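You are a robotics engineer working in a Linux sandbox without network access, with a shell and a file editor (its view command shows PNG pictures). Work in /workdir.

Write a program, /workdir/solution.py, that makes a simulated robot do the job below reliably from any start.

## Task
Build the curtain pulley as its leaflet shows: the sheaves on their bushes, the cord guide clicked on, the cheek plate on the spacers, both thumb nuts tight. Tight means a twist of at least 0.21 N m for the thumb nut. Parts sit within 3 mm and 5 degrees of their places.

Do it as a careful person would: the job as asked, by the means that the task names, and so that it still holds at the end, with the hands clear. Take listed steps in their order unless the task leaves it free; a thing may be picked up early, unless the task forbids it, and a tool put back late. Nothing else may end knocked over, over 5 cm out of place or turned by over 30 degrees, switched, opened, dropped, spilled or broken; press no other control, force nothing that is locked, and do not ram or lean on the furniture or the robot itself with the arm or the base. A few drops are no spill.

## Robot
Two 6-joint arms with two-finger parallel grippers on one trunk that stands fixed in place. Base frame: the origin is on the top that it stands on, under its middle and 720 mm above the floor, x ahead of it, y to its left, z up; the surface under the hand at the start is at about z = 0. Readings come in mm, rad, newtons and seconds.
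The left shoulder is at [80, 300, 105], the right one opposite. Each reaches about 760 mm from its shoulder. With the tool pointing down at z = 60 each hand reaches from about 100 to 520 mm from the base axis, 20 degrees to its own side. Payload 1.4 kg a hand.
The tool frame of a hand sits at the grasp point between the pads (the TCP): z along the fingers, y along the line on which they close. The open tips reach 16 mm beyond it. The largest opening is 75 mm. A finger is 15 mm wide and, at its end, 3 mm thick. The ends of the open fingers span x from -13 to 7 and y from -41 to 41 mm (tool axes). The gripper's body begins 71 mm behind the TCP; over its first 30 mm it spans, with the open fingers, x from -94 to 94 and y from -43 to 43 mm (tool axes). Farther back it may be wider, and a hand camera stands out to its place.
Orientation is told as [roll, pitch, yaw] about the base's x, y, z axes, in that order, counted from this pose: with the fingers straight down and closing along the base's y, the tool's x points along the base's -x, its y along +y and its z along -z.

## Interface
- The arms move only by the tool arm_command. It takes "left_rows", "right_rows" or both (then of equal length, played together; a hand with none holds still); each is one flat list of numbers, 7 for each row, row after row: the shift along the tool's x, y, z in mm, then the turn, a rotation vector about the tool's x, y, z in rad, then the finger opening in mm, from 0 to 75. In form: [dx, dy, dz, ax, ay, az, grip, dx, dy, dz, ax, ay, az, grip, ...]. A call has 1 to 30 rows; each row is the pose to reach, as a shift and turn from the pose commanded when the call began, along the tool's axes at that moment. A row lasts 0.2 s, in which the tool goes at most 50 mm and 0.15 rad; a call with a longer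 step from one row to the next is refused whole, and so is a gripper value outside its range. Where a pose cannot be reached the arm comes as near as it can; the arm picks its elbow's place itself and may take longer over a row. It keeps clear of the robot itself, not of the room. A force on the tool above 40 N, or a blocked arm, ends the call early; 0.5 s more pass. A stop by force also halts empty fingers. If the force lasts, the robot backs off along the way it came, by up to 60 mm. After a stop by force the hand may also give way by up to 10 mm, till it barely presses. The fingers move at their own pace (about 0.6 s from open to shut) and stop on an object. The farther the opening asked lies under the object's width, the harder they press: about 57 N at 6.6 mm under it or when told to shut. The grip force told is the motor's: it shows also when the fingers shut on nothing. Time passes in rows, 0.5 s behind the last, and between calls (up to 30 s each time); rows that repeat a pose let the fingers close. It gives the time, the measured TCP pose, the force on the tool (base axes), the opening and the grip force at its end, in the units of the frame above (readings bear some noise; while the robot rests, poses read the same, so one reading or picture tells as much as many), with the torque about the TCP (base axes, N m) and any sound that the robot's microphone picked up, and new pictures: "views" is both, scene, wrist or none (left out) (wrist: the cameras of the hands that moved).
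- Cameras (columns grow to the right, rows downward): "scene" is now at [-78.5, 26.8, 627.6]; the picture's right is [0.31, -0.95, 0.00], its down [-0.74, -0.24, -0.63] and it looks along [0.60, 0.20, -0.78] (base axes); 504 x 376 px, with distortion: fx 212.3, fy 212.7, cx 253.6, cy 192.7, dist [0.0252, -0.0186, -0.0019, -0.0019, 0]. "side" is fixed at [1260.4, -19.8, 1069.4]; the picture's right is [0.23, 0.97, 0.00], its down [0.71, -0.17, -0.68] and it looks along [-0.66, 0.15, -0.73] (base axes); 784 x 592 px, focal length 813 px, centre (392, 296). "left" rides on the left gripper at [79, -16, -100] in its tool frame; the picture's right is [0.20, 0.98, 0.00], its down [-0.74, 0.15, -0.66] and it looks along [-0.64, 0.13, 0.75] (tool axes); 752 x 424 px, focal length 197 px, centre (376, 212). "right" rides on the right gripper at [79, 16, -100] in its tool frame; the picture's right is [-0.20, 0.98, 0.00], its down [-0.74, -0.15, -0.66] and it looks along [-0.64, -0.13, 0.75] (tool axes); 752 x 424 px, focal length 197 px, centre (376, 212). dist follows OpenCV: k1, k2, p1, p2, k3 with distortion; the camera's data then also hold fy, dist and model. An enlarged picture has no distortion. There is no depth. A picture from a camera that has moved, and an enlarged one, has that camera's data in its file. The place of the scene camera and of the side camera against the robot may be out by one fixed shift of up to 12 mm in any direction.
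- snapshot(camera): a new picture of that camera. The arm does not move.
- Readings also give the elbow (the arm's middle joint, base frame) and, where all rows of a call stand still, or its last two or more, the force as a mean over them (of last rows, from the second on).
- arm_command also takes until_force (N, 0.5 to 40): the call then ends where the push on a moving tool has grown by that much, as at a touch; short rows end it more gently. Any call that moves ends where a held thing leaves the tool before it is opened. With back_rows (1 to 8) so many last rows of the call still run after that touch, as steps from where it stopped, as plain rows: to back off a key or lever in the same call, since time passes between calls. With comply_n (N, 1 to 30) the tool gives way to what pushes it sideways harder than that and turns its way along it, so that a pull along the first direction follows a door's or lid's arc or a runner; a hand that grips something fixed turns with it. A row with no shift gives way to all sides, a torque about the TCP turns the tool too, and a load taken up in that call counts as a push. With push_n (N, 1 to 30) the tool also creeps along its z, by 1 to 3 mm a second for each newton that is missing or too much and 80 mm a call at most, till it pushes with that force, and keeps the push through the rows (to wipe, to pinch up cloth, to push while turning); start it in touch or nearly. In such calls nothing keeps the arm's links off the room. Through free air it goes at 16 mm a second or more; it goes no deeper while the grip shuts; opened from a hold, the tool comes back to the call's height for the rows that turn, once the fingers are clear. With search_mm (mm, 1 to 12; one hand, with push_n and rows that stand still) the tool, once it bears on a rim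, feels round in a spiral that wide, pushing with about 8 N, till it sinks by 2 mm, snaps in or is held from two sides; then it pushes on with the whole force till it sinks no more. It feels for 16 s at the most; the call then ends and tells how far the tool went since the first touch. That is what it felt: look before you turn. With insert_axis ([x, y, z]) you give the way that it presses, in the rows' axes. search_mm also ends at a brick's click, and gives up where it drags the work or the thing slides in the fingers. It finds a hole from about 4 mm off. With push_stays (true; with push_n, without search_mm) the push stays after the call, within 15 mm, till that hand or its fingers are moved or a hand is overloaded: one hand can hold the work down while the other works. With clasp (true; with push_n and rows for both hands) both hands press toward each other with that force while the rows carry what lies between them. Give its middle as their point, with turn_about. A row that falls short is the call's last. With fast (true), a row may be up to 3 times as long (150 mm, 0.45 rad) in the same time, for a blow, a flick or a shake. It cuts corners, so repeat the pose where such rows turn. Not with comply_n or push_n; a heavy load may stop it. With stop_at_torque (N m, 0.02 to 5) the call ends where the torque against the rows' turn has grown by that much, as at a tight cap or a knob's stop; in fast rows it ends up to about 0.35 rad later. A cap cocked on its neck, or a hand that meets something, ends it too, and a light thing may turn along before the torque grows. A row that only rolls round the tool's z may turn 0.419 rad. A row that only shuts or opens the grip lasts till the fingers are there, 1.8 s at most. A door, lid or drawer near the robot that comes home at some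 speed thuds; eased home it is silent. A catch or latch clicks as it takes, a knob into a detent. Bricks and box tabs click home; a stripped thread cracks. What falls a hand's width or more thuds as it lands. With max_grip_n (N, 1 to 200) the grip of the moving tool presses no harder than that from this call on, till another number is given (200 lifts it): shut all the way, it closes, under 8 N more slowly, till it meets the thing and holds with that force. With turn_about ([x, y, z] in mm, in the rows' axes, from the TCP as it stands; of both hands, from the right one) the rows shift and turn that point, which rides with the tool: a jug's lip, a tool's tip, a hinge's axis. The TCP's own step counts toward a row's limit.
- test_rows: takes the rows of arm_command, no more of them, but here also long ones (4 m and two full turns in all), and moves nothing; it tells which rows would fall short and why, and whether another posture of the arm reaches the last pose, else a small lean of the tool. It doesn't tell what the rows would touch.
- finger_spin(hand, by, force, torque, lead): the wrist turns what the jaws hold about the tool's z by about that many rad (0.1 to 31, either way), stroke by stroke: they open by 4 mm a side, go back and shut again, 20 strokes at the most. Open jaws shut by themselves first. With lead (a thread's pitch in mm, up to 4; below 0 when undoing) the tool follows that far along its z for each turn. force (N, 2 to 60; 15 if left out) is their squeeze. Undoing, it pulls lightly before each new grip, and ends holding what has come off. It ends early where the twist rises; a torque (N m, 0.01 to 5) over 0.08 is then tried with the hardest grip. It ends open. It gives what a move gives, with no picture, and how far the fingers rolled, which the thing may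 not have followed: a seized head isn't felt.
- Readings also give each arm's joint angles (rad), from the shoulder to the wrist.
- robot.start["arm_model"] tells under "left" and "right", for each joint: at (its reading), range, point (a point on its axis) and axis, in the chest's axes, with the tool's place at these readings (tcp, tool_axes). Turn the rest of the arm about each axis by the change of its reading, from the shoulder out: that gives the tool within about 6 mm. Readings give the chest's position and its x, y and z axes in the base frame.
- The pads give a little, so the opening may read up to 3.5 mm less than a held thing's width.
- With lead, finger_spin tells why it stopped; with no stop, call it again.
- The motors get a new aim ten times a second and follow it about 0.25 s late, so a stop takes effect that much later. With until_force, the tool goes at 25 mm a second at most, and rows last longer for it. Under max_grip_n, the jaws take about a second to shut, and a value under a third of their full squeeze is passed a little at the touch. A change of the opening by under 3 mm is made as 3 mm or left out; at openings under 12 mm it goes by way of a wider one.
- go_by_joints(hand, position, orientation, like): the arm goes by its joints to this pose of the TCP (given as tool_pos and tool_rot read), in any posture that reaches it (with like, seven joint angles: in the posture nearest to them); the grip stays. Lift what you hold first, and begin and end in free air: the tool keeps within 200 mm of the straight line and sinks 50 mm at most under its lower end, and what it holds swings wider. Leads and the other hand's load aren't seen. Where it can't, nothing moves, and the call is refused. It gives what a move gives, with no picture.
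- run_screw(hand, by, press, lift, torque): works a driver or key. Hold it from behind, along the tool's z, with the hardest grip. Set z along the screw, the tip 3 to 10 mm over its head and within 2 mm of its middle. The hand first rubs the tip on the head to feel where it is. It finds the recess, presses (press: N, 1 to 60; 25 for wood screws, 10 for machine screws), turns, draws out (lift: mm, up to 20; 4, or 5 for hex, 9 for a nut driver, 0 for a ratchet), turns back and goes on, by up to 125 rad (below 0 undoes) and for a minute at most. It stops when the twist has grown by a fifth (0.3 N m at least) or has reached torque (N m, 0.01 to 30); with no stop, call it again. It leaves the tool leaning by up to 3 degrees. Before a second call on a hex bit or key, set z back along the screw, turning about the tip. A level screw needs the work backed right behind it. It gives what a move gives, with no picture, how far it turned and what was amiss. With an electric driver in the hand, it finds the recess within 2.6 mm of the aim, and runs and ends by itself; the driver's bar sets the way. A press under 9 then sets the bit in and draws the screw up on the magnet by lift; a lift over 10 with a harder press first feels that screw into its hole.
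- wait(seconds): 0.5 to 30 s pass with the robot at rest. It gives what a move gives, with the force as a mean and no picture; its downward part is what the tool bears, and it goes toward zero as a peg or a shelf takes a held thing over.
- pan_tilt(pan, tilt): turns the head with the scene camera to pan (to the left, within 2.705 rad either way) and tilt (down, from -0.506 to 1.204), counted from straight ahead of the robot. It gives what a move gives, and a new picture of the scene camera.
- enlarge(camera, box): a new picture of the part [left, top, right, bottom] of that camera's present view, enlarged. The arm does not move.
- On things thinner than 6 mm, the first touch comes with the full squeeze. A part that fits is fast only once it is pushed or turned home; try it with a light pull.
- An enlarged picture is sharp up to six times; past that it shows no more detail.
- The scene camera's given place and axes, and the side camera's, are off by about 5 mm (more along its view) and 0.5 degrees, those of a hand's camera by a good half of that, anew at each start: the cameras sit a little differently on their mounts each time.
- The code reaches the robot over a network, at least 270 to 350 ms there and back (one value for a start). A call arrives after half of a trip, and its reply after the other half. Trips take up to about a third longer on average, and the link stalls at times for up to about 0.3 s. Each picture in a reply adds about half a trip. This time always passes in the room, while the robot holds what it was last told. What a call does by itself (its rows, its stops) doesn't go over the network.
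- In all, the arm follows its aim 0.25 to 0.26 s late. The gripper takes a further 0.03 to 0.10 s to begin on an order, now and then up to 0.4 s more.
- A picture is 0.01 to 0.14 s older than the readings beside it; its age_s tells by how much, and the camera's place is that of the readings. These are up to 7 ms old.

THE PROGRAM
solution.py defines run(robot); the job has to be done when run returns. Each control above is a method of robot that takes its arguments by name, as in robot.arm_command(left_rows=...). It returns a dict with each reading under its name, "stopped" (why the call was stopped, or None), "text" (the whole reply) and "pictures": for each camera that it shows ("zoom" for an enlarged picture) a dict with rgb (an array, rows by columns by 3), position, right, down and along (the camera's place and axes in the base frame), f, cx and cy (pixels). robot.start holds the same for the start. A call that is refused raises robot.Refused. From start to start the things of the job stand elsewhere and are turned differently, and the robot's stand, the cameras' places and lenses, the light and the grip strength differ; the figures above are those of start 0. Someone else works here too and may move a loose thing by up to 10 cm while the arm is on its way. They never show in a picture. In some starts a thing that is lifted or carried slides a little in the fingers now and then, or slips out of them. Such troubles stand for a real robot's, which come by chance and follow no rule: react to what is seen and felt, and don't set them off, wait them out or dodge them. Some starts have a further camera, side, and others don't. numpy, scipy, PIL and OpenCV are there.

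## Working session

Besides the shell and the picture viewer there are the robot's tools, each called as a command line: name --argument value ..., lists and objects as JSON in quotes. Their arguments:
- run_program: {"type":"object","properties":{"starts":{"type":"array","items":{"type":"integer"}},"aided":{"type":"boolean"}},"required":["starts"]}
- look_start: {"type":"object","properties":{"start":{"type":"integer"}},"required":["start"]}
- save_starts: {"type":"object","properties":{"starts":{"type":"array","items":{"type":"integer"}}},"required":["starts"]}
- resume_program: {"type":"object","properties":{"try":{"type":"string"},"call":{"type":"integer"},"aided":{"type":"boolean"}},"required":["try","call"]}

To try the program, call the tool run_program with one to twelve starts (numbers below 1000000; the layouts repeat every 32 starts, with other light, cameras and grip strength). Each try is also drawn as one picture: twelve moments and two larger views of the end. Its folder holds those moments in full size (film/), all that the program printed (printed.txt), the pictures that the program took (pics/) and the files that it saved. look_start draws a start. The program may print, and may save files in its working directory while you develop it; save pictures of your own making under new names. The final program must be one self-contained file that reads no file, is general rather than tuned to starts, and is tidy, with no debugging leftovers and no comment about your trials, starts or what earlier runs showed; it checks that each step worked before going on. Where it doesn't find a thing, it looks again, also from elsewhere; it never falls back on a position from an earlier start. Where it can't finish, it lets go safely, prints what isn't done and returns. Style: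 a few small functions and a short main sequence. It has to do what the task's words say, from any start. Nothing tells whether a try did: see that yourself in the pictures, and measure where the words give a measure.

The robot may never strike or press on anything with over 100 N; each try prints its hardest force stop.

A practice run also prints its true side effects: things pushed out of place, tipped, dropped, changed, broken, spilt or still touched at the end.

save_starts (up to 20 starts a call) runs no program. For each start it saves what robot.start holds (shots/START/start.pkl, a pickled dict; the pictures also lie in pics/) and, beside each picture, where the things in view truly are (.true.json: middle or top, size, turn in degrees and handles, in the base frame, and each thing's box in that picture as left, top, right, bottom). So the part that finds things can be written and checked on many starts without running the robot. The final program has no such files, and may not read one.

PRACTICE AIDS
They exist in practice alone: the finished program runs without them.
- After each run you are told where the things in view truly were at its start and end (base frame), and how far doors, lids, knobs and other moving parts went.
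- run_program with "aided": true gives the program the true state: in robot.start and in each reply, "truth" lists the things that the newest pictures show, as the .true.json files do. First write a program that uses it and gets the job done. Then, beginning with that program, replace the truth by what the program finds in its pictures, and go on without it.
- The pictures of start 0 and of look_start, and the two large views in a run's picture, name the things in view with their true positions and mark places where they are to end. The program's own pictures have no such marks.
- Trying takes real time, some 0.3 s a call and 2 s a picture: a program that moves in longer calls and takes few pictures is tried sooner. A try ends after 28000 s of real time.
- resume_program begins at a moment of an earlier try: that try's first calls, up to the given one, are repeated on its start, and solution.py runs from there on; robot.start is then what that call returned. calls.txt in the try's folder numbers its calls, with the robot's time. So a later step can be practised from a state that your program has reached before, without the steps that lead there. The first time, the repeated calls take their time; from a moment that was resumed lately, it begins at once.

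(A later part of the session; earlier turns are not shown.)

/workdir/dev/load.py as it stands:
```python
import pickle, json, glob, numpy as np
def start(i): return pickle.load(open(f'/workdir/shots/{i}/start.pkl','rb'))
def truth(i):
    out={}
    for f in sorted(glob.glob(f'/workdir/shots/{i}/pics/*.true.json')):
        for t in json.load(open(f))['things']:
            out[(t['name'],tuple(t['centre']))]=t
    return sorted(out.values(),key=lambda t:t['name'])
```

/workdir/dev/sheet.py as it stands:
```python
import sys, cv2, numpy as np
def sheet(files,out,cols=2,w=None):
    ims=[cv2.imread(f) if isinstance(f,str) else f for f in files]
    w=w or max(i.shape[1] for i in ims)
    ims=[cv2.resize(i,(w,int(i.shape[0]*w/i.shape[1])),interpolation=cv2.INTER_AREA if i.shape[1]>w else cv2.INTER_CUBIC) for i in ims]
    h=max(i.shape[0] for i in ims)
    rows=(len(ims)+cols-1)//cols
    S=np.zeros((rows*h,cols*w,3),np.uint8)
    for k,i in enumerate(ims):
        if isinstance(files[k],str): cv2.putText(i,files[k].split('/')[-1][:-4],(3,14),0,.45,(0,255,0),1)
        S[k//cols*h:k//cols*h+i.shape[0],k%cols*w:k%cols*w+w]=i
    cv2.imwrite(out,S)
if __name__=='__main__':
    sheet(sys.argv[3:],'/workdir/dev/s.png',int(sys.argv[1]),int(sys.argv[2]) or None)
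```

View /workdir/dev/s.png

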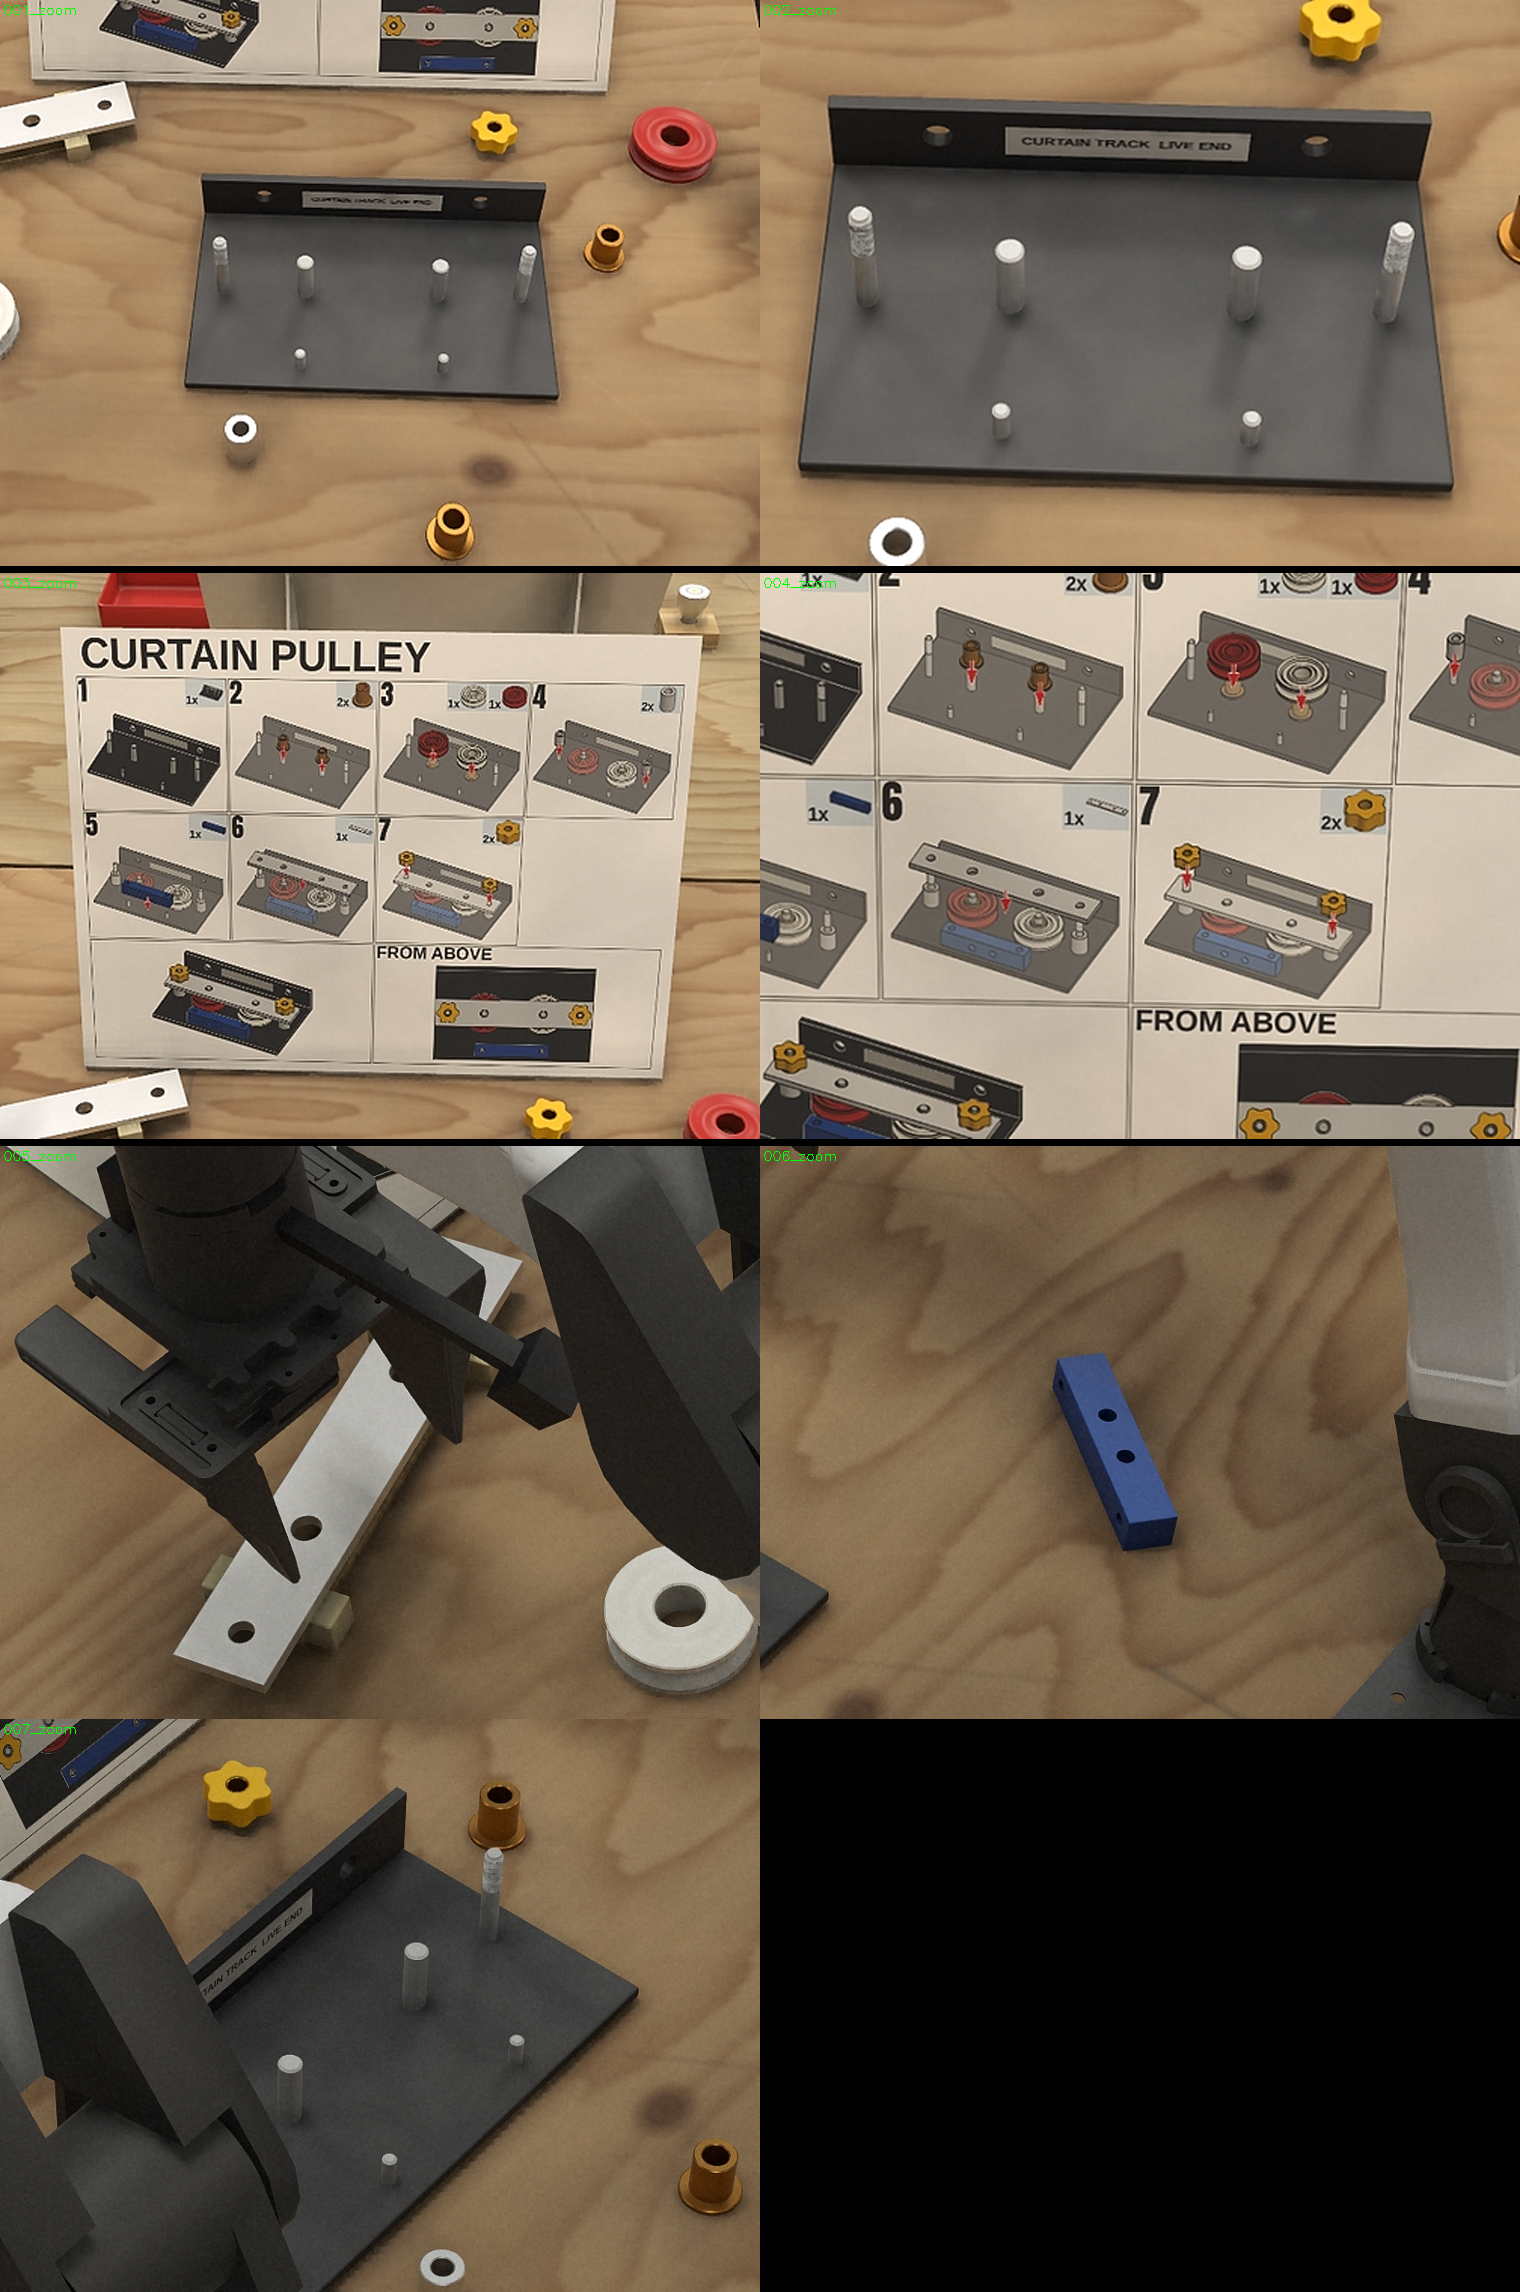

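```bash
cd /workdir/dev; python3 -c "
from load import *
from sheet import sheet
import cv2
ims=[]
for i in [2,3,4,6,9,11,12,13,15,18,21,26]:
    im=start(i)['pictures']['scene']['rgb'][:,:,::-1].copy(); cv2.putText(im,str(i),(5,20),0,.7,(0,255,0),2); ims.append(im)
sheet(ims,'s.png',4)
"
```

```text
(no output)
```

View /workdir/dev/s.png

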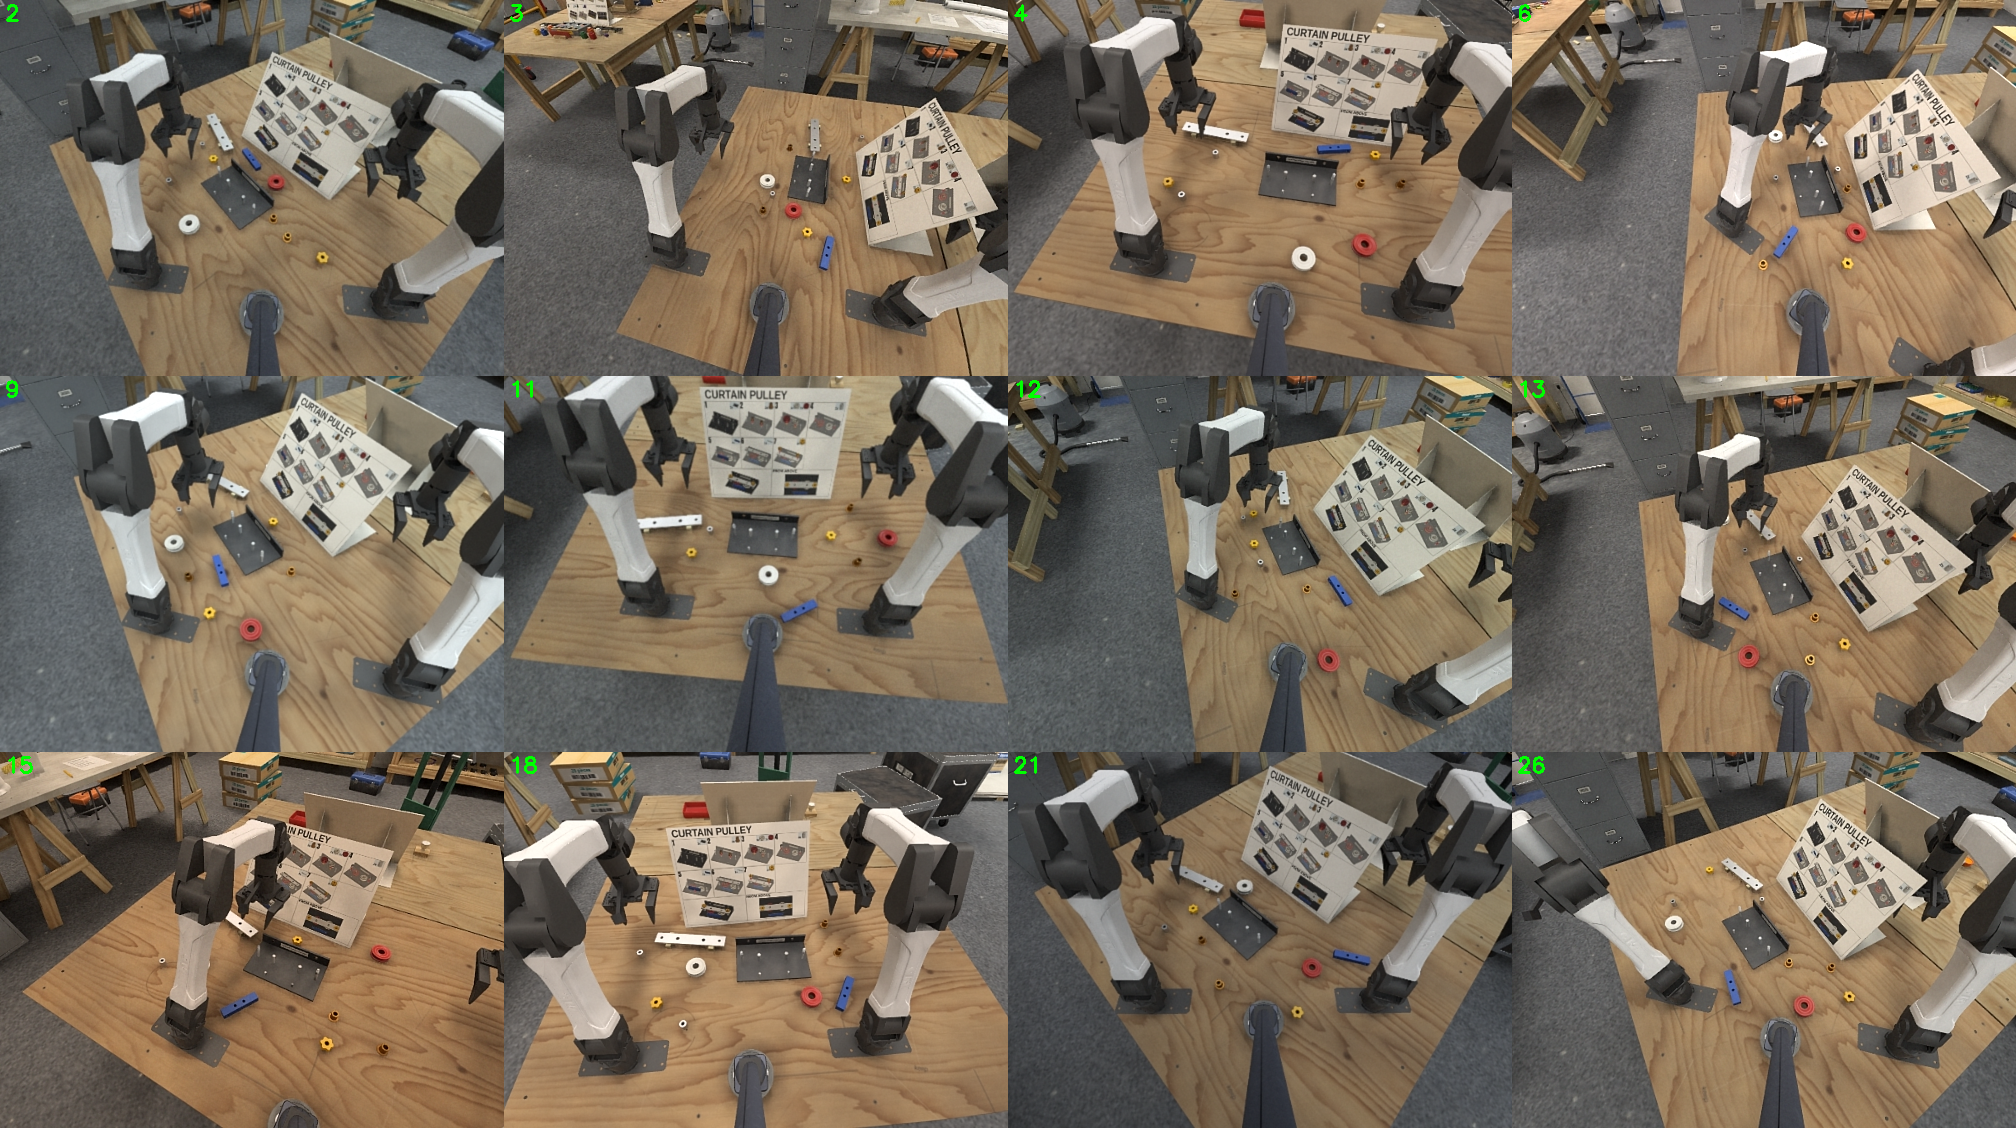

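```bash
cd /workdir/dev; python3 -c "
from load import *
for i in range(32):
    s=start(i)
    p=s['pictures']['scene']
    odd=abs(s['left_tool_pos'][0]-398)>15 or abs(s['right_tool_pos'][0]-398)>15
    if odd or i<4: print(i,s['left_tool_pos'],s['left_tool_rot'],s['right_tool_pos'],s['right_tool_rot'],p['position'],p['f'],s['pictures']['left']['f'],s['pictures']['left']['rgb'].shape, p['rgb'].shape)
print(sorted(start(i)['pictures']['scene']['f'] for i in range(32)))
print(sorted(start(i)['pictures']['left']['f'] for i in range(32)))
import numpy as np
for n in ['bronze bush','red sheave wheel','white sheave wheel','spacer sleeve','thumb nut','cord guide','cheek plate']:
    C=np.array([t['centre'] for i in range(32) for t in truth(i) if t['name']==n])
    dl=np.hypot(C[:,0]-60,C[:,1]-300); dr=np.hypot(C[:,0]-60,C[:,1]+300); d=np.minimum(dl,dr)
    print(n,C.min(0),C.max(0),'nearest base: %d..%d'%(d.min(),d.max()),'left %d..%d'%(dl.min(),dl.max()),'right %d..%d'%(dr.min(),dr.max()))
for i in range(32):
    for t in truth(i):
        if t['name']=='pulley frame':
            C=t['centre']; print(i,int(np.hypot(C[0]-60,C[1]-300)),int(np.hypot(C[0]-60,C[1]+300)),end=' | ')
"
```

```text
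0 [397.8, 296.9, 111.7] [-0.003, 0.021, 0.0] [397.9, -297.4, 121.3] [0.002, 0.028, -0.002] [-78.5  26.8 627.6] 212.3 197.2 (424, 752, 3) (376, 504, 3)
1 [396.5, 297.3, 122.2] [-0.003, 0.026, 0.0] [399.6, -297.3, 126.6] [0.005, 0.019, 0.016] [-69.6   2.7 634.2] 222.4 197.2 (424, 752, 3) (376, 504, 3)
2 [397.9, 296.8, 107.2] [-0.003, 0.021, -0.002] [306.1, -297.6, 125.5] [0.001, 0.025, 0.0] [-79.8   9.3 621.5] 230.0 197.2 (424, 752, 3) (376, 504, 3)
3 [395.6, 297.1, 122.5] [-0.003, 0.031, 0.002] [238.2, -461.2, 130.3] [0.004, 0.0, -0.004] [-80.7  19.9 622.7] 206.2 197.2 (424, 752, 3) (376, 504, 3)
12 [396.3, 296.8, 115.8] [-0.005, 0.026, 0.0] [379.3, -407.8, 122.5] [0.009, 0.019, -0.001] [-92.7  33.6 615.9] 209.1 197.2 (424, 752, 3) (376, 504, 3)
16 [394.1, 296.7, 116.8] [-0.005, 0.035, -0.002] [382.0, -408.9, 123.0] [0.005, 0.012, 0.0] [-84.9  17.9 617.8] 247.4 197.2 (424, 752, 3) (376, 504, 3)
21 [396.6, 297.0, 113.8] [-0.003, 0.025, 0.0] [379.4, -406.8, 120.5] [0.009, 0.024, -0.001] [-8.870e+01  1.000e-01  6.122e+02] 220.8 197.2 (424, 752, 3) (376, 504, 3)
26 [186.8, 627.4, 116.1] [0.01, 0.005, 0.003] [397.9, -299.9, 123.5] [-0.002, 0.021, -0.003] [-85.8  17.3 616.8] 215.5 197.2 (424, 752, 3) (376, 504, 3)
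[206.2, 209.1, 209.3, 212.3, 212.5, 215.5, 216.5, 220.6, 220.8, 221.3, 222.4, 222.4, 224.1, 224.2, 228.2, 228.6, 230.0, 236.6, 238.9, 240.3, 240.8, 246.7, 247.4, 249.6, 253.5, 257.4, 257.6, 257.7, 260.2, 262.3, 262.7, 263.4]
[197.2, 197.2, 197.2, 197.2, 197.2, 197.2, 197.2, 197.2, 197.2, 197.2, 197.2, 197.2, 197.2, 197.2, 197.2, 197.2, 197.2, 197.2, 197.2, 197.2, 197.2, 197.2, 197.2, 197.2, 197.2, 197.2, 197.2, 197.2, 197.2, 197.2, 197.2, 197.2]
bronze bush [  26. -419.   12.] [616. 358.  12.] nearest base: 92..613 left 92..756 right 119..691
red sheave wheel [  40. -373.    9.] [546. 244.   9.] nearest base: 102..538 left 102..725 right 136..550
white sheave wheel [105. -74.   9.] [560. 529.   9.] nearest base: 159..515 left 159..515 right 246..935
spacer sleeve [ 119. -295.   12.] [749. 506.  12.] nearest base: 120..698 left 120..889 right 306..876
thumb nut [  25. -487.    9.] [679. 497.   9.] nearest base: 130..637 left 130..801 right 138..867
cord guide [  37. -452.    9.] [549. 239.   9.] nearest base: 107..500 left 107..861 right 128..578
cheek plate [330. -57.  19.] [721. 416.  19.] nearest base: 272..704 left 272..751 right 510..850
0 348 547 | 1 445 402 | 2 335 499 | 3 544 475 | 4 445 402 | 5 445 402 | 6 301 559 | 7 445 402 | 8 445 402 | 9 348 547 | 10 377 475 | 11 374 405 | 12 348 547 | 13 286 510 | 14 523 343 | 15 326 557 | 16 335 499 | 17 301 559 | 18 454 332 | 19 445 402 | 20 445 402 | 21 329 449 | 22 348 547 | 23 523 343 | 24 445 402 | 25 523 343 | 27 445 402 | 28 348 547 | 29 335 499 | 30 445 402 | 31 329 449 | 
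```

```bash
cd /workdir
cat > solution.py <<'E'
import numpy as np, cv2, pickle
from scipy.spatial.transform import Rotation as Rot
R0=np.diag([-1.,1,-1])
def rot(rpy): return Rot.from_euler('xyz',rpy).as_matrix()@R0
def rpy(R): return Rot.from_matrix(R@R0.T).as_euler('xyz')
LOG=[]
def run(robot):
    def show(tag,r,h='left'):
        print(tag,r['clock'],r[h+'_tool_pos'],r[h+'_tool_rot'],r[h+'_joint angles'],r[h+'_contact_force'],r[h+'_ft_torque'],r['stopped'])
    r=robot.go_by_joints(hand='left',position=[330,80,120],orientation=[0,0,-0.7]); print(r['text']); show('go',r)
    r=robot.wait(seconds=1); show('wait',r)
    for ax in range(3):
        for s in [1]*6+[-1]*8+[1]*2:
            d=[0,0,0,0,0,0,75]; d[ax]=s*1.0
            r=robot.arm_command(left_rows=d); show('ax%d %+d'%(ax,s),r)
    print(r['text'])
    t=robot.test_rows(left_rows=[-300,0,0,0,0,0,75]); print(t)
    t=robot.test_rows(left_rows=[-10,0,0,0,0,0,75]); print(t)
    r=robot.snapshot(camera='left')
    r=robot.enlarge(camera='left',box=[250,100,500,241]); print(r['text'], r.keys())
    r=robot.enlarge(camera='left',box=[313,140,438,211]); print(r['text'])
    r=robot.enlarge(camera='left',box=[300,100,400,200]); print(r['text'],r['pictures']['zoom']['rgb'].shape)
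E
```

```text
(no output)
```

run_program --starts '[1]'

```text
start 1: the program ran to its end; ended at 57 s after 56 calls; force stops 0; side effects: none; picture: runs/004_start1/film.png
truly, at the start (base frame, mm): bronze bush middle [400.0, -181.0, 12.0], turned -150.0 degrees; red sheave wheel middle [491.0, -238.0, 9.0], turned -179.0 degrees; spacer sleeve middle [252.0, 368.0, 12.0], turned 77.0 degrees; bronze bush middle [208.0, -73.0, 12.0], turned -90.0 degrees; white sheave wheel middle [329.0, 215.0, 9.0], turned -19.0 degrees; spacer sleeve middle [256.0, 43.0, 12.0], turned 79.0 degrees; cheek plate middle [473.0, 244.0, 19.0], turned -71.0 degrees; thumb nut middle [311.0, 296.0, 9.0], turned 111.0 degrees; thumb nut middle [496.0, -115.0, 9.0], turned 20.0 degrees; cord guide middle [246.0, -288.0, 9.0], turned 141.0 degrees; batten rest middle [473.0, 244.0, 8.0], turned -71.0 degrees; pulley frame middle [359.0, -30.0, 29.0], turned -90.0 degrees; curtain pulley leaflet middle [640.0, 9.0, 133.0], turned -90.0 degrees
truly, at the end (base frame, mm): bronze bush middle [400.0, -181.0, 12.0], turned -150.0 degrees; red sheave wheel middle [491.0, -238.0, 9.0], turned -179.0 degrees; spacer sleeve middle [252.0, 368.0, 12.0], turned 77.0 degrees; bronze bush middle [208.0, -73.0, 12.0], turned -90.0 degrees; white sheave wheel middle [329.0, 215.0, 9.0], turned -19.0 degrees; spacer sleeve middle [256.0, 43.0, 12.0], turned 79.0 degrees; cheek plate middle [473.0, 244.0, 19.0], turned -71.0 degrees; thumb nut middle [311.0, 296.0, 9.0], turned 111.0 degrees; thumb nut middle [496.0, -115.0, 9.0], turned 20.0 degrees; cord guide middle [246.0, -288.0, 9.0], turned 141.0 degrees; pulley frame middle [359.0, -30.0, 29.0], turned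 -90.0 degrees; batten rest middle [473.0, 244.0, 8.0], turned -71.0 degrees; curtain pulley leaflet middle [640.0, 9.0, 133.0], turned -90.0 degrees
 0.006, -0.7] [0.686, 0.476, 0.0, 1.272, 1.4, 1.564, -0.014] [-0.3, -0.3, 0.5] [-0.02, 0.02, 0.01] None
ax2 -1 48.5 [328.4, 79.5, 116.6] [-0.007, 0.007, -0.7] [0.686, 0.476, 0.0, 1.265, 1.405, 1.564, -0.014] [0.3, 0.0, -0.3] [-0.05, 0.03, -0.01] None
ax2 -1 49.5 [329.4, 78.9, 118.8] [-0.007, 0.0, -0.7] [0.686, 0.476, 0.0, 1.257, 1.408, 1.564, -0.014] [0.1, 0.6, 0.0] [0.0, -0.03, -0.01] None
ax2 -1 50.6 [329.5, 78.8, 120.0] [-0.007, 0.002, -0.7] [0.686, 0.476, 0.0, 1.251, 1.414, 1.564, -0.014] [-0.7, 0.2, -1.1] [-0.04, 0.03, -0.02] None
ax2 -1 51.6 [329.0, 79.3, 120.6] [-0.007, 0.002, -0.7] [0.686, 0.476, 0.0, 1.25, 1.417, 1.564, -0.014] [-1.1, 0.7, -0.6] [0.0, 0.02, -0.01] None
ax2 +1 52.7 [329.0, 79.3, 120.6] [-0.007, 0.002, -0.7] [0.686, 0.476, 0.0, 1.25, 1.417, 1.564, -0.014] [-0.7, -0.3, 0.4] [-0.03, 0.02, 0.01] None
ax2 +1 53.7 [329.3, 79.0, 120.4] [-0.007, 0.0, -0.7] [0.686, 0.476, 0.0, 1.25, 1.415, 1.564, -0.014] [0.2, -0.8, 0.3] [-0.02, 0.03, 0.01] None
clock: 53.7
left_tool_pos: [329.3, 79.0, 120.4]
left_tool_rot: [-0.007, 0.0, -0.7]
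left_contact_force: [0.2, -0.8, 0.3]
left_ft_torque: [-0.02, 0.03, 0.01]
left_finger_gap: 75.0
left_gripper_force: 0.0
left_joint angles: [0.686, 0.476, 0.0, 1.25, 1.415, 1.564, -0.014]
left_elbow: [169.0, 211.0, 340.1]
right_tool_pos: [399.5, -297.3, 126.6]
right_tool_rot: [0.005, 0.019, 0.016]
right_contact_force: [0.7, -0.7, -0.1]
right_ft_torque: [0.03, 0.01, 0.02]
right_finger_gap: 75.0
right_gripper_force: 0.0
right_joint angles: [0.007, 0.459, 0.0, 1.255, 1.447, 1.566, -0.009]
right_elbow: [197.0, -299.0, 341.9]
left joints allow a turn about the tool's z of: [2.094, -2.094]
chest position: [-0.1, -0.1, 105.1]
chest axes: [[1.0, 0.0, 0.0], [0.0, 1.0, 0.0], [0.0, 0.0, 1.0]]
head pan, tilt: [0.03, 0.817]
{'stopped': None, 'text': 'left hand would fall short: row 1 (row 1: joint 4 at its end (1 is at the shoulder); short by 256.0 mm and 0.0 rad; no clear posture reaches the last pose from here)', 'left hand would fall short': 'row 1 (row 1: joint 4 at its end (1 is at the shoulder); short by 256.0 mm and 0.0 rad; no clear posture reaches the last pose from here)', 'pictures': {}}
{'stopped': None, 'text': 'every row is in reach', 'every row is in reach': '', 'pictures': {}}
3.01 times; it has an f, cx and cy of its own dict_keys(['stopped', 'text', '3.01 times; it has an f, cx and cy of its own', 'pictures'])
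5.97 times; it has an f, cx and cy of its own
4.24 times; it has an f, cx and cy of its own (424, 752, 3)
```

```bash
cd /workdir; grep -E '^(go|wait|ax)' runs/004_start1/printed.txt | cut -d']' -f1-3; python3 dev/sheet.py 2 752 runs/004_start1/pics/05[3-6]*.png runs/004_start1/pics/00[1-9]*.png 2>/dev/null; ls runs/004_start1/pics
```

```text
go 1.4 [329.0, 77.3, 120.8] [-0.009, -0.005, -0.705] [0.689, 0.475, 0.0, 1.251, 1.41, 1.562, -0.016
wait 3.2 [329.0, 77.3, 120.6] [-0.009, -0.005, -0.705] [0.689, 0.475, 0.0, 1.251, 1.41, 1.562, -0.016
ax0 +1 4.3 [328.4, 78.2, 119.9] [-0.008, -0.002, -0.703] [0.688, 0.473, 0.0, 1.257, 1.41, 1.562, -0.016
ax0 +1 5.3 [327.5, 79.4, 119.4] [-0.009, 0.002, -0.703] [0.688, 0.469, 0.0, 1.264, 1.408, 1.562, -0.016
ax0 +1 6.4 [327.1, 79.6, 119.0] [-0.009, 0.004, -0.703] [0.688, 0.469, 0.0, 1.265, 1.408, 1.562, -0.016
ax0 +1 7.5 [325.3, 81.3, 118.7] [-0.009, 0.005, -0.703] [0.688, 0.461, 0.0, 1.281, 1.403, 1.562, -0.016
ax0 +1 8.5 [325.3, 81.4, 119.1] [-0.009, 0.004, -0.703] [0.688, 0.459, 0.0, 1.283, 1.405, 1.562, -0.016
ax0 +1 9.6 [324.5, 82.2, 118.1] [-0.009, 0.005, -0.703] [0.688, 0.456, 0.0, 1.292, 1.4, 1.562, -0.016
ax0 -1 10.6 [324.5, 82.2, 118.4] [-0.009, 0.005, -0.703] [0.688, 0.456, 0.0, 1.29, 1.401, 1.562, -0.016
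ax0 -1 11.7 [325.4, 81.7, 119.9] [-0.008, 0.002, -0.702] [0.686, 0.457, 0.0, 1.283, 1.403, 1.562, -0.016
ax0 -1 12.7 [325.7, 81.1, 119.9] [-0.008, 0.0, -0.702] [0.688, 0.457, 0.0, 1.279, 1.403, 1.562, -0.014
ax0 -1 13.8 [327.3, 80.1, 120.5] [-0.009, -0.003, -0.702] [0.686, 0.464, 0.0, 1.269, 1.407, 1.562, -0.014
ax0 -1 14.8 [327.3, 80.0, 120.5] [-0.009, -0.003, -0.702] [0.686, 0.464, 0.0, 1.269, 1.407, 1.562, -0.014
ax0 -1 15.9 [328.3, 79.1, 121.0] [-0.009, -0.003, -0.702] [0.688, 0.469, 0.0, 1.258, 1.41, 1.562, -0.014
ax0 -1 16.9 [328.7, 79.1, 120.6] [-0.009, -0.003, -0.702] [0.686, 0.471, 0.0, 1.258, 1.41, 1.562, -0.014
ax0 -1 18.0 [329.9, 77.8, 120.2] [-0.009, -0.003, -0.702] [0.686, 0.478, 0.0, 1.248, 1.412, 1.562, -0.014
ax0 +1 19.0 [329.8, 78.0, 119.8] [-0.009, -0.003, -0.702] [0.686, 0.478, 0.0, 1.25, 1.41, 1.562, -0.014
ax0 +1 20.1 [329.0, 78.4, 119.3] [-0.009, 0.0, -0.701] [0.688, 0.478, 0.0, 1.255, 1.41, 1.562, -0.014
ax1 +1 21.1 [329.4, 78.9, 119.2] [-0.009, 0.002, -0.7] [0.686, 0.478, 0.0, 1.253, 1.412, 1.562, -0.016
ax1 +1 22.2 [329.7, 79.2, 119.2] [-0.009, 0.002, -0.7] [0.684, 0.478, 0.0, 1.253, 1.412, 1.562, -0.016
ax1 +1 23.2 [330.8, 80.7, 119.2] [-0.009, 0.002, -0.698] [0.679, 0.478, 0.0, 1.253, 1.412, 1.562, -0.019
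ax1 +1 24.3 [331.1, 81.1, 119.2] [-0.009, 0.002, -0.698] [0.677, 0.478, 0.0, 1.253, 1.412, 1.562, -0.021
ax1 +1 25.4 [331.8, 81.7, 119.4] [-0.009, 0.002, -0.698] [0.675, 0.478, 0.0, 1.253, 1.412, 1.562, -0.023
ax1 +1 26.4 [332.9, 83.0, 119.3] [-0.007, 0.002, -0.698] [0.672, 0.478, 0.0, 1.253, 1.412, 1.564, -0.026
ax1 -1 27.4 [332.7, 82.7, 119.3] [-0.007, 0.002, -0.698] [0.672, 0.478, 0.0, 1.253, 1.412, 1.564, -0.026
ax1 -1 28.5 [332.1, 82.4, 119.2] [-0.009, 0.001, -0.7] [0.674, 0.478, 0.0, 1.253, 1.412, 1.564, -0.026
ax1 -1 29.5 [331.7, 81.9, 119.4] [-0.009, 0.001, -0.7] [0.675, 0.478, 0.0, 1.253, 1.412, 1.564, -0.023
ax1 -1 30.6 [331.5, 81.6, 119.3] [-0.009, 0.002, -0.698] [0.677, 0.478, 0.0, 1.253, 1.412, 1.562, -0.023
ax1 -1 31.6 [331.3, 81.3, 119.4] [-0.009, 0.002, -0.698] [0.677, 0.478, 0.0, 1.253, 1.412, 1.562, -0.021
ax1 -1 32.7 [330.1, 80.0, 119.3] [-0.008, 0.002, -0.7] [0.682, 0.478, 0.0, 1.253, 1.412, 1.562, -0.017
ax1 -1 33.7 [329.7, 79.5, 119.3] [-0.008, 0.002, -0.7] [0.684, 0.478, 0.0, 1.253, 1.412, 1.562, -0.016
ax1 -1 34.8 [328.7, 78.1, 119.5] [-0.008, 0.002, -0.7] [0.688, 0.476, 0.0, 1.253, 1.412, 1.562, -0.012
ax1 +1 35.8 [329.2, 78.2, 119.3] [-0.008, 0.0, -0.7] [0.688, 0.478, 0.0, 1.255, 1.41, 1.562, -0.012
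ax1 +1 36.9 [329.4, 79.0, 119.4] [-0.009, 0.0, -0.698] [0.686, 0.476, 0.0, 1.253, 1.412, 1.562, -0.014
ax2 +1 38.0 [329.3, 78.8, 118.7] [-0.007, 0.002, -0.698] [0.686, 0.476, 0.0, 1.257, 1.408, 1.564, -0.014
ax2 +1 39.0 [329.1, 78.6, 117.7] [-0.007, 0.002, -0.698] [0.686, 0.476, 0.0, 1.262, 1.403, 1.564, -0.012
ax2 +1 40.0 [329.1, 78.7, 117.7] [-0.007, 0.002, -0.698] [0.686, 0.476, 0.0, 1.262, 1.405, 1.564, -0.012
ax2 +1 41.1 [329.3, 78.7, 116.4] [-0.007, 0.002, -0.698] [0.686, 0.476, 0.0, 1.265, 1.4, 1.564, -0.012
ax2 +1 42.1 [329.5, 78.6, 115.5] [-0.007, 0.0, -0.698] [0.686, 0.476, 0.0, 1.269, 1.396, 1.564, -0.012
ax2 +1 43.2 [329.5, 79.1, 113.7] [-0.007, 0.002, -0.698] [0.684, 0.476, 0.0, 1.278, 1.389, 1.564, -0.014
ax2 -1 44.2 [329.3, 78.9, 113.6] [-0.007, 0.002, -0.698] [0.686, 0.476, 0.0, 1.278, 1.389, 1.564, -0.014
ax2 -1 45.3 [328.5, 79.1, 114.2] [-0.007, 0.004, -0.7] [0.688, 0.476, 0.0, 1.278, 1.393, 1.564, -0.014
ax2 -1 46.4 [328.9, 79.3, 114.7] [-0.007, 0.006, -0.7] [0.686, 0.476, 0.0, 1.274, 1.396, 1.564, -0.014
ax2 -1 47.4 [328.7, 79.5, 115.2] [-0.007, 0.006, -0.7] [0.686, 0.476, 0.0, 1.272, 1.4, 1.564, -0.014
ax2 -1 48.5 [328.4, 79.5, 116.6] [-0.007, 0.007, -0.7] [0.686, 0.476, 0.0, 1.265, 1.405, 1.564, -0.014
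ax2 -1 49.5 [329.4, 78.9, 118.8] [-0.007, 0.0, -0.7] [0.686, 0.476, 0.0, 1.257, 1.408, 1.564, -0.014
ax2 -1 50.6 [329.5, 78.8, 120.0] [-0.007, 0.002, -0.7] [0.686, 0.476, 0.0, 1.251, 1.414, 1.564, -0.014
ax2 -1 51.6 [329.0, 79.3, 120.6] [-0.007, 0.002, -0.7] [0.686, 0.476, 0.0, 1.25, 1.417, 1.564, -0.014
ax2 +1 52.7 [329.0, 79.3, 120.6] [-0.007, 0.002, -0.7] [0.686, 0.476, 0.0, 1.25, 1.417, 1.564, -0.014
ax2 +1 53.7 [329.3, 79.0, 120.4] [-0.007, 0.0, -0.7] [0.686, 0.476, 0.0, 1.25, 1.415, 1.564, -0.014
000_left.json
000_left.png
000_right.json
000_right.png
000_scene.json
000_scene.png
000_side.json
000_side.png
063_left.json
063_left.png
064_zoom.json
064_zoom.png
065_zoom.json
065_zoom.png
066_zoom.json
066_zoom.png
```

```bash
cd /workdir; python3 dev/sheet.py 2 752 runs/004_start1/pics/06*.png; cat runs/004_start1/pics/06*.json
```

```text
{"position": [259.8, 118.7, 221.2], "right": [0.4741, 0.8805, -0.0079], "down": [0.6669, -0.3531, 0.6562], "along": [0.5749, -0.3164, -0.7545], "f": 197.2, "cx": 376.0, "cy": 212.0, "age_s": 0.027}{"position": [259.8, 118.7, 221.2], "right": [0.4741, 0.8805, -0.0079], "down": [0.6669, -0.3531, 0.6562], "along": [0.5749, -0.3164, -0.7545], "f": 592.9, "cx": 379.0, "cy": 336.8, "age_s": 0.048}{"position": [259.8, 118.7, 221.2], "right": [0.4741, 0.8805, -0.0079], "down": [0.6669, -0.3532, 0.6562], "along": [0.5749, -0.3164, -0.7545], "f": 1177.4, "cx": 379.0, "cy": 430.0, "age_s": 0.045}{"position": [259.8, 118.7, 221.2], "right": [0.4741, 0.8805, -0.0079], "down": [0.6669, -0.3532, 0.6561], "along": [0.5749, -0.3163, -0.7545], "f": 836.0, "cx": 486.2, "cy": 474.9, "age_s": 0.043}
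```

View /workdir/dev/s.png

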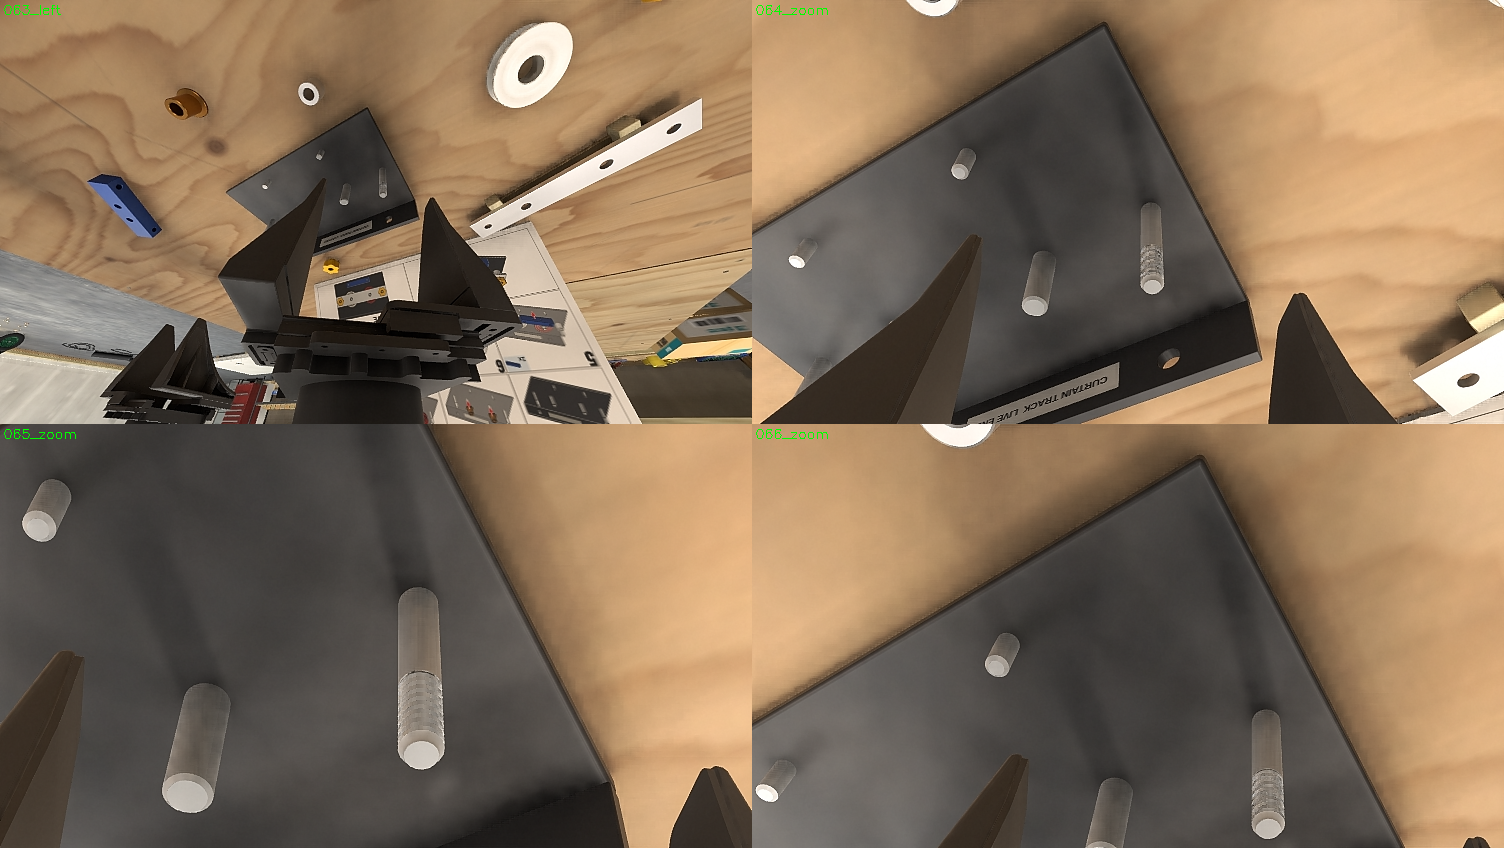

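```bash
mkdir -p /workdir/src; cd /workdir/src; cat > a_base.py <<'E'
import numpy as np
import cv2
from scipy.spatial.transform import Rotation

EX, EY, EZ = np.eye(3)
DOWN = np.diag([-1.0, 1.0, -1.0])


def turn(vector):
    return cv2.Rodrigues(np.asarray(vector, float))[0]


def turn_of(matrix):
    return Rotation.from_matrix(matrix[:3, :3]).as_rotvec()


def pose(place=(0, 0, 0), axes=np.eye(3)):
    T = np.eye(4)
    T[:3, :3], T[:3, 3] = axes, place
    return T


def inv(T):
    return pose(-T[:3, :3].T @ T[:3, 3], T[:3, :3].T)


def apply(T, points):
    return np.asarray(points, float) @ T[:3, :3].T + T[:3, 3]


def shifted(T, shift):
    return pose(T[:3, 3] + shift, T[:3, :3])


def norm(v):
    return np.linalg.norm(v, axis=-1)


def unit(v):
    return v / np.maximum(norm(v), 1e-9)[..., None]


def blend(A, B, s):
    return pose(A[:3, 3] + s * (B[:3, 3] - A[:3, 3]), A[:3, :3] @ turn(s * turn_of(inv(A) @ B)))
E
cat > b_kin.py <<'E'


SHOULDER, UPPER, FORE, FORE_BEND, WRIST, HAND, CRANK = (20.0, 105.0), 264.0, 252.2, 0.240, 73.9, 166.4, 44.2
LIMITS = np.array([[-2.5, 2.5], [-1.53, 2.05], [0.3, 3.05], [-1.53, 1.53], [-1.53, 1.53], [-2.05, 2.05]])


def links(side, q):
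    """Poses of the six links and, last, of the tool, for joint angles in this program's own convention."""
    steps = [((60, 300 * side, 0), EZ * q[0]), ((SHOULDER[0], 0, SHOULDER[1]), EY * q[1]),
             ((0, 0, UPPER), EY * (q[2] - FORE_BEND)), ((0, 0, FORE), EY * (q[3] + FORE_BEND)),
             ((0, 0, WRIST), EX * q[4]), ((0, 0, 0), EZ * q[5]), ((CRANK, 0, HAND), (0, 0, 0))]
    chain = [np.eye(4)]
    for place, vector in steps:
        chain.append(chain[-1] @ pose(place, turn(vector)))
    return chain[1:]


def joints(side, T, margin=0.0):
    """Joint angles that put the tool at T, or None."""
    w = apply(T, (-CRANK, 0, -HAND)) - (60, 300 * side, 0)
    yaw = np.arctan2(w[1], w[0])
    R = turn(-EZ * yaw) @ T[:3, :3]
    pitch, lean = np.arctan2(R[0, 2], R[2, 2]) % (2 * np.pi), -np.arcsin(np.clip(R[1, 2], -1, 1))
    roll = np.arctan2(R[1, 0], R[1, 1])
    x, z = np.hypot(w[0], w[1]) - SHOULDER[0] - WRIST * np.sin(pitch), w[2] - SHOULDER[1] - WRIST * np.cos(pitch)
    cosine = (x * x + z * z - UPPER ** 2 - FORE ** 2) / (2 * UPPER * FORE)
    if abs(cosine) > 1:
        return None
    bend = np.arccos(cosine)
    shoulder = np.arctan2(x, z) - np.arctan2(FORE * np.sin(bend), UPPER + FORE * cosine)
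    q = np.array([yaw, shoulder, bend + FORE_BEND, pitch - shoulder - bend - FORE_BEND, lean, roll])
    return q if np.all((q > LIMITS[:, 0] + margin) & (q < LIMITS[:, 1] - margin)) else None
E
cat > ../dev/t_kin.py <<'E'
exec(open('/workdir/src/a_base.py').read()); exec(open('/workdir/src/b_kin.py').read())
from load import *
np.set_printoptions(precision=3,suppress=True)
for i in (0,3,26):
    s=start(i)
    for h,side in(('left',1),('right',-1)):
        T=pose(s[h+'_tool_pos'],Rotation.from_euler('xyz',s[h+'_tool_rot']).as_matrix()@DOWN)
        q=joints(side,T); print(q,s[h+'_joint angles'],np.abs(links(side,q)[-1]-T).max())
        p=s['pictures'][h]; C=pose(p['position'],np.c_[p['right'],p['down'],p['along']])
        print((inv(T)@C)[:3].T.ravel())
T=pose([329.0, 77.3, 120.8],Rotation.from_euler('xyz',[-0.009, -0.005, -0.705]).as_matrix()@DOWN); print(joints(1,T))
print([t for t in truth(3) if 'leaf' in t['name']])
E
cd ../dev; python3 t_kin.py
```

```text
[-0.007  0.451  1.327  1.385  0.003 -0.007] [0.007, 0.45, 0.0, 1.326, 1.386, 1.567, 0.005] 7.105427357601002e-14
[   0.202    0.979    0.      -0.739    0.153   -0.656   -0.642    0.132
    0.755   78.633  -15.102 -100.726]
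[ 0.006  0.46   1.276  1.433 -0.002  0.008] [0.005, 0.459, 0.0, 1.278, 1.433, 1.569, 0.009] 1.4210854715202004e-14
[  -0.203    0.979    0.001   -0.739   -0.152   -0.657   -0.643   -0.135
    0.754   77.172   15.752 -100.348]
[-0.006  0.454  1.281  1.437  0.003 -0.008] [0.007, 0.452, 0.0, 1.283, 1.436, 1.567, 0.007] 5.684341886080802e-14
[   0.203    0.979    0.      -0.738    0.153   -0.657   -0.643    0.133
    0.754   78.399  -15.253 -100.973]
[-0.63   0.012  1.792  1.34  -0.003 -0.626] [-0.63, 0.01, 0.0, 1.794, 1.339, 1.567, -0.627] 5.684341886080802e-14
[  -0.202    0.979    0.      -0.739   -0.152   -0.657   -0.643   -0.133
    0.754   77.659   14.991 -100.241]
[ 1.086  0.371  1.419  1.345 -0.009  1.083] [-1.086, 0.37, 0.0, 1.422, 1.342, 1.581, -1.082] 1.1368683772161603e-13
[   0.202    0.979   -0.003   -0.739    0.151   -0.657   -0.643    0.135
    0.754   77.854  -16.466 -100.282]
[0.001 0.454 1.275 1.433 0.002 0.004] [0.0, 0.454, 0.0, 1.276, 1.435, 1.573, 0.005] 5.684341886080802e-14
[  -0.205    0.979   -0.001   -0.738   -0.155   -0.656   -0.643   -0.133
    0.754   78.774   15.269 -100.499]
[-0.689  0.476  1.249  1.412  0.009  0.016]
[{'name': 'curtain pulley leaflet', 'centre': [455.0, -349.0, 133.0], 'size': [420.0, 193.0, 265.0], 'yaw': -176.0, 'tilt': 0, 'foot_top_z': [0.0, 265.0], 'box': [381, 81, 705, 396]}, {'name': 'pinspot leaflet', 'centre': [470.0, -706.0, 133.0], 'size': [420.0, 193.0, 265.0], 'yaw': 0.0, 'tilt': 0, 'foot_top_z': [0.0, 265.0], 'box': [567, 46, 772, 295]}]
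```

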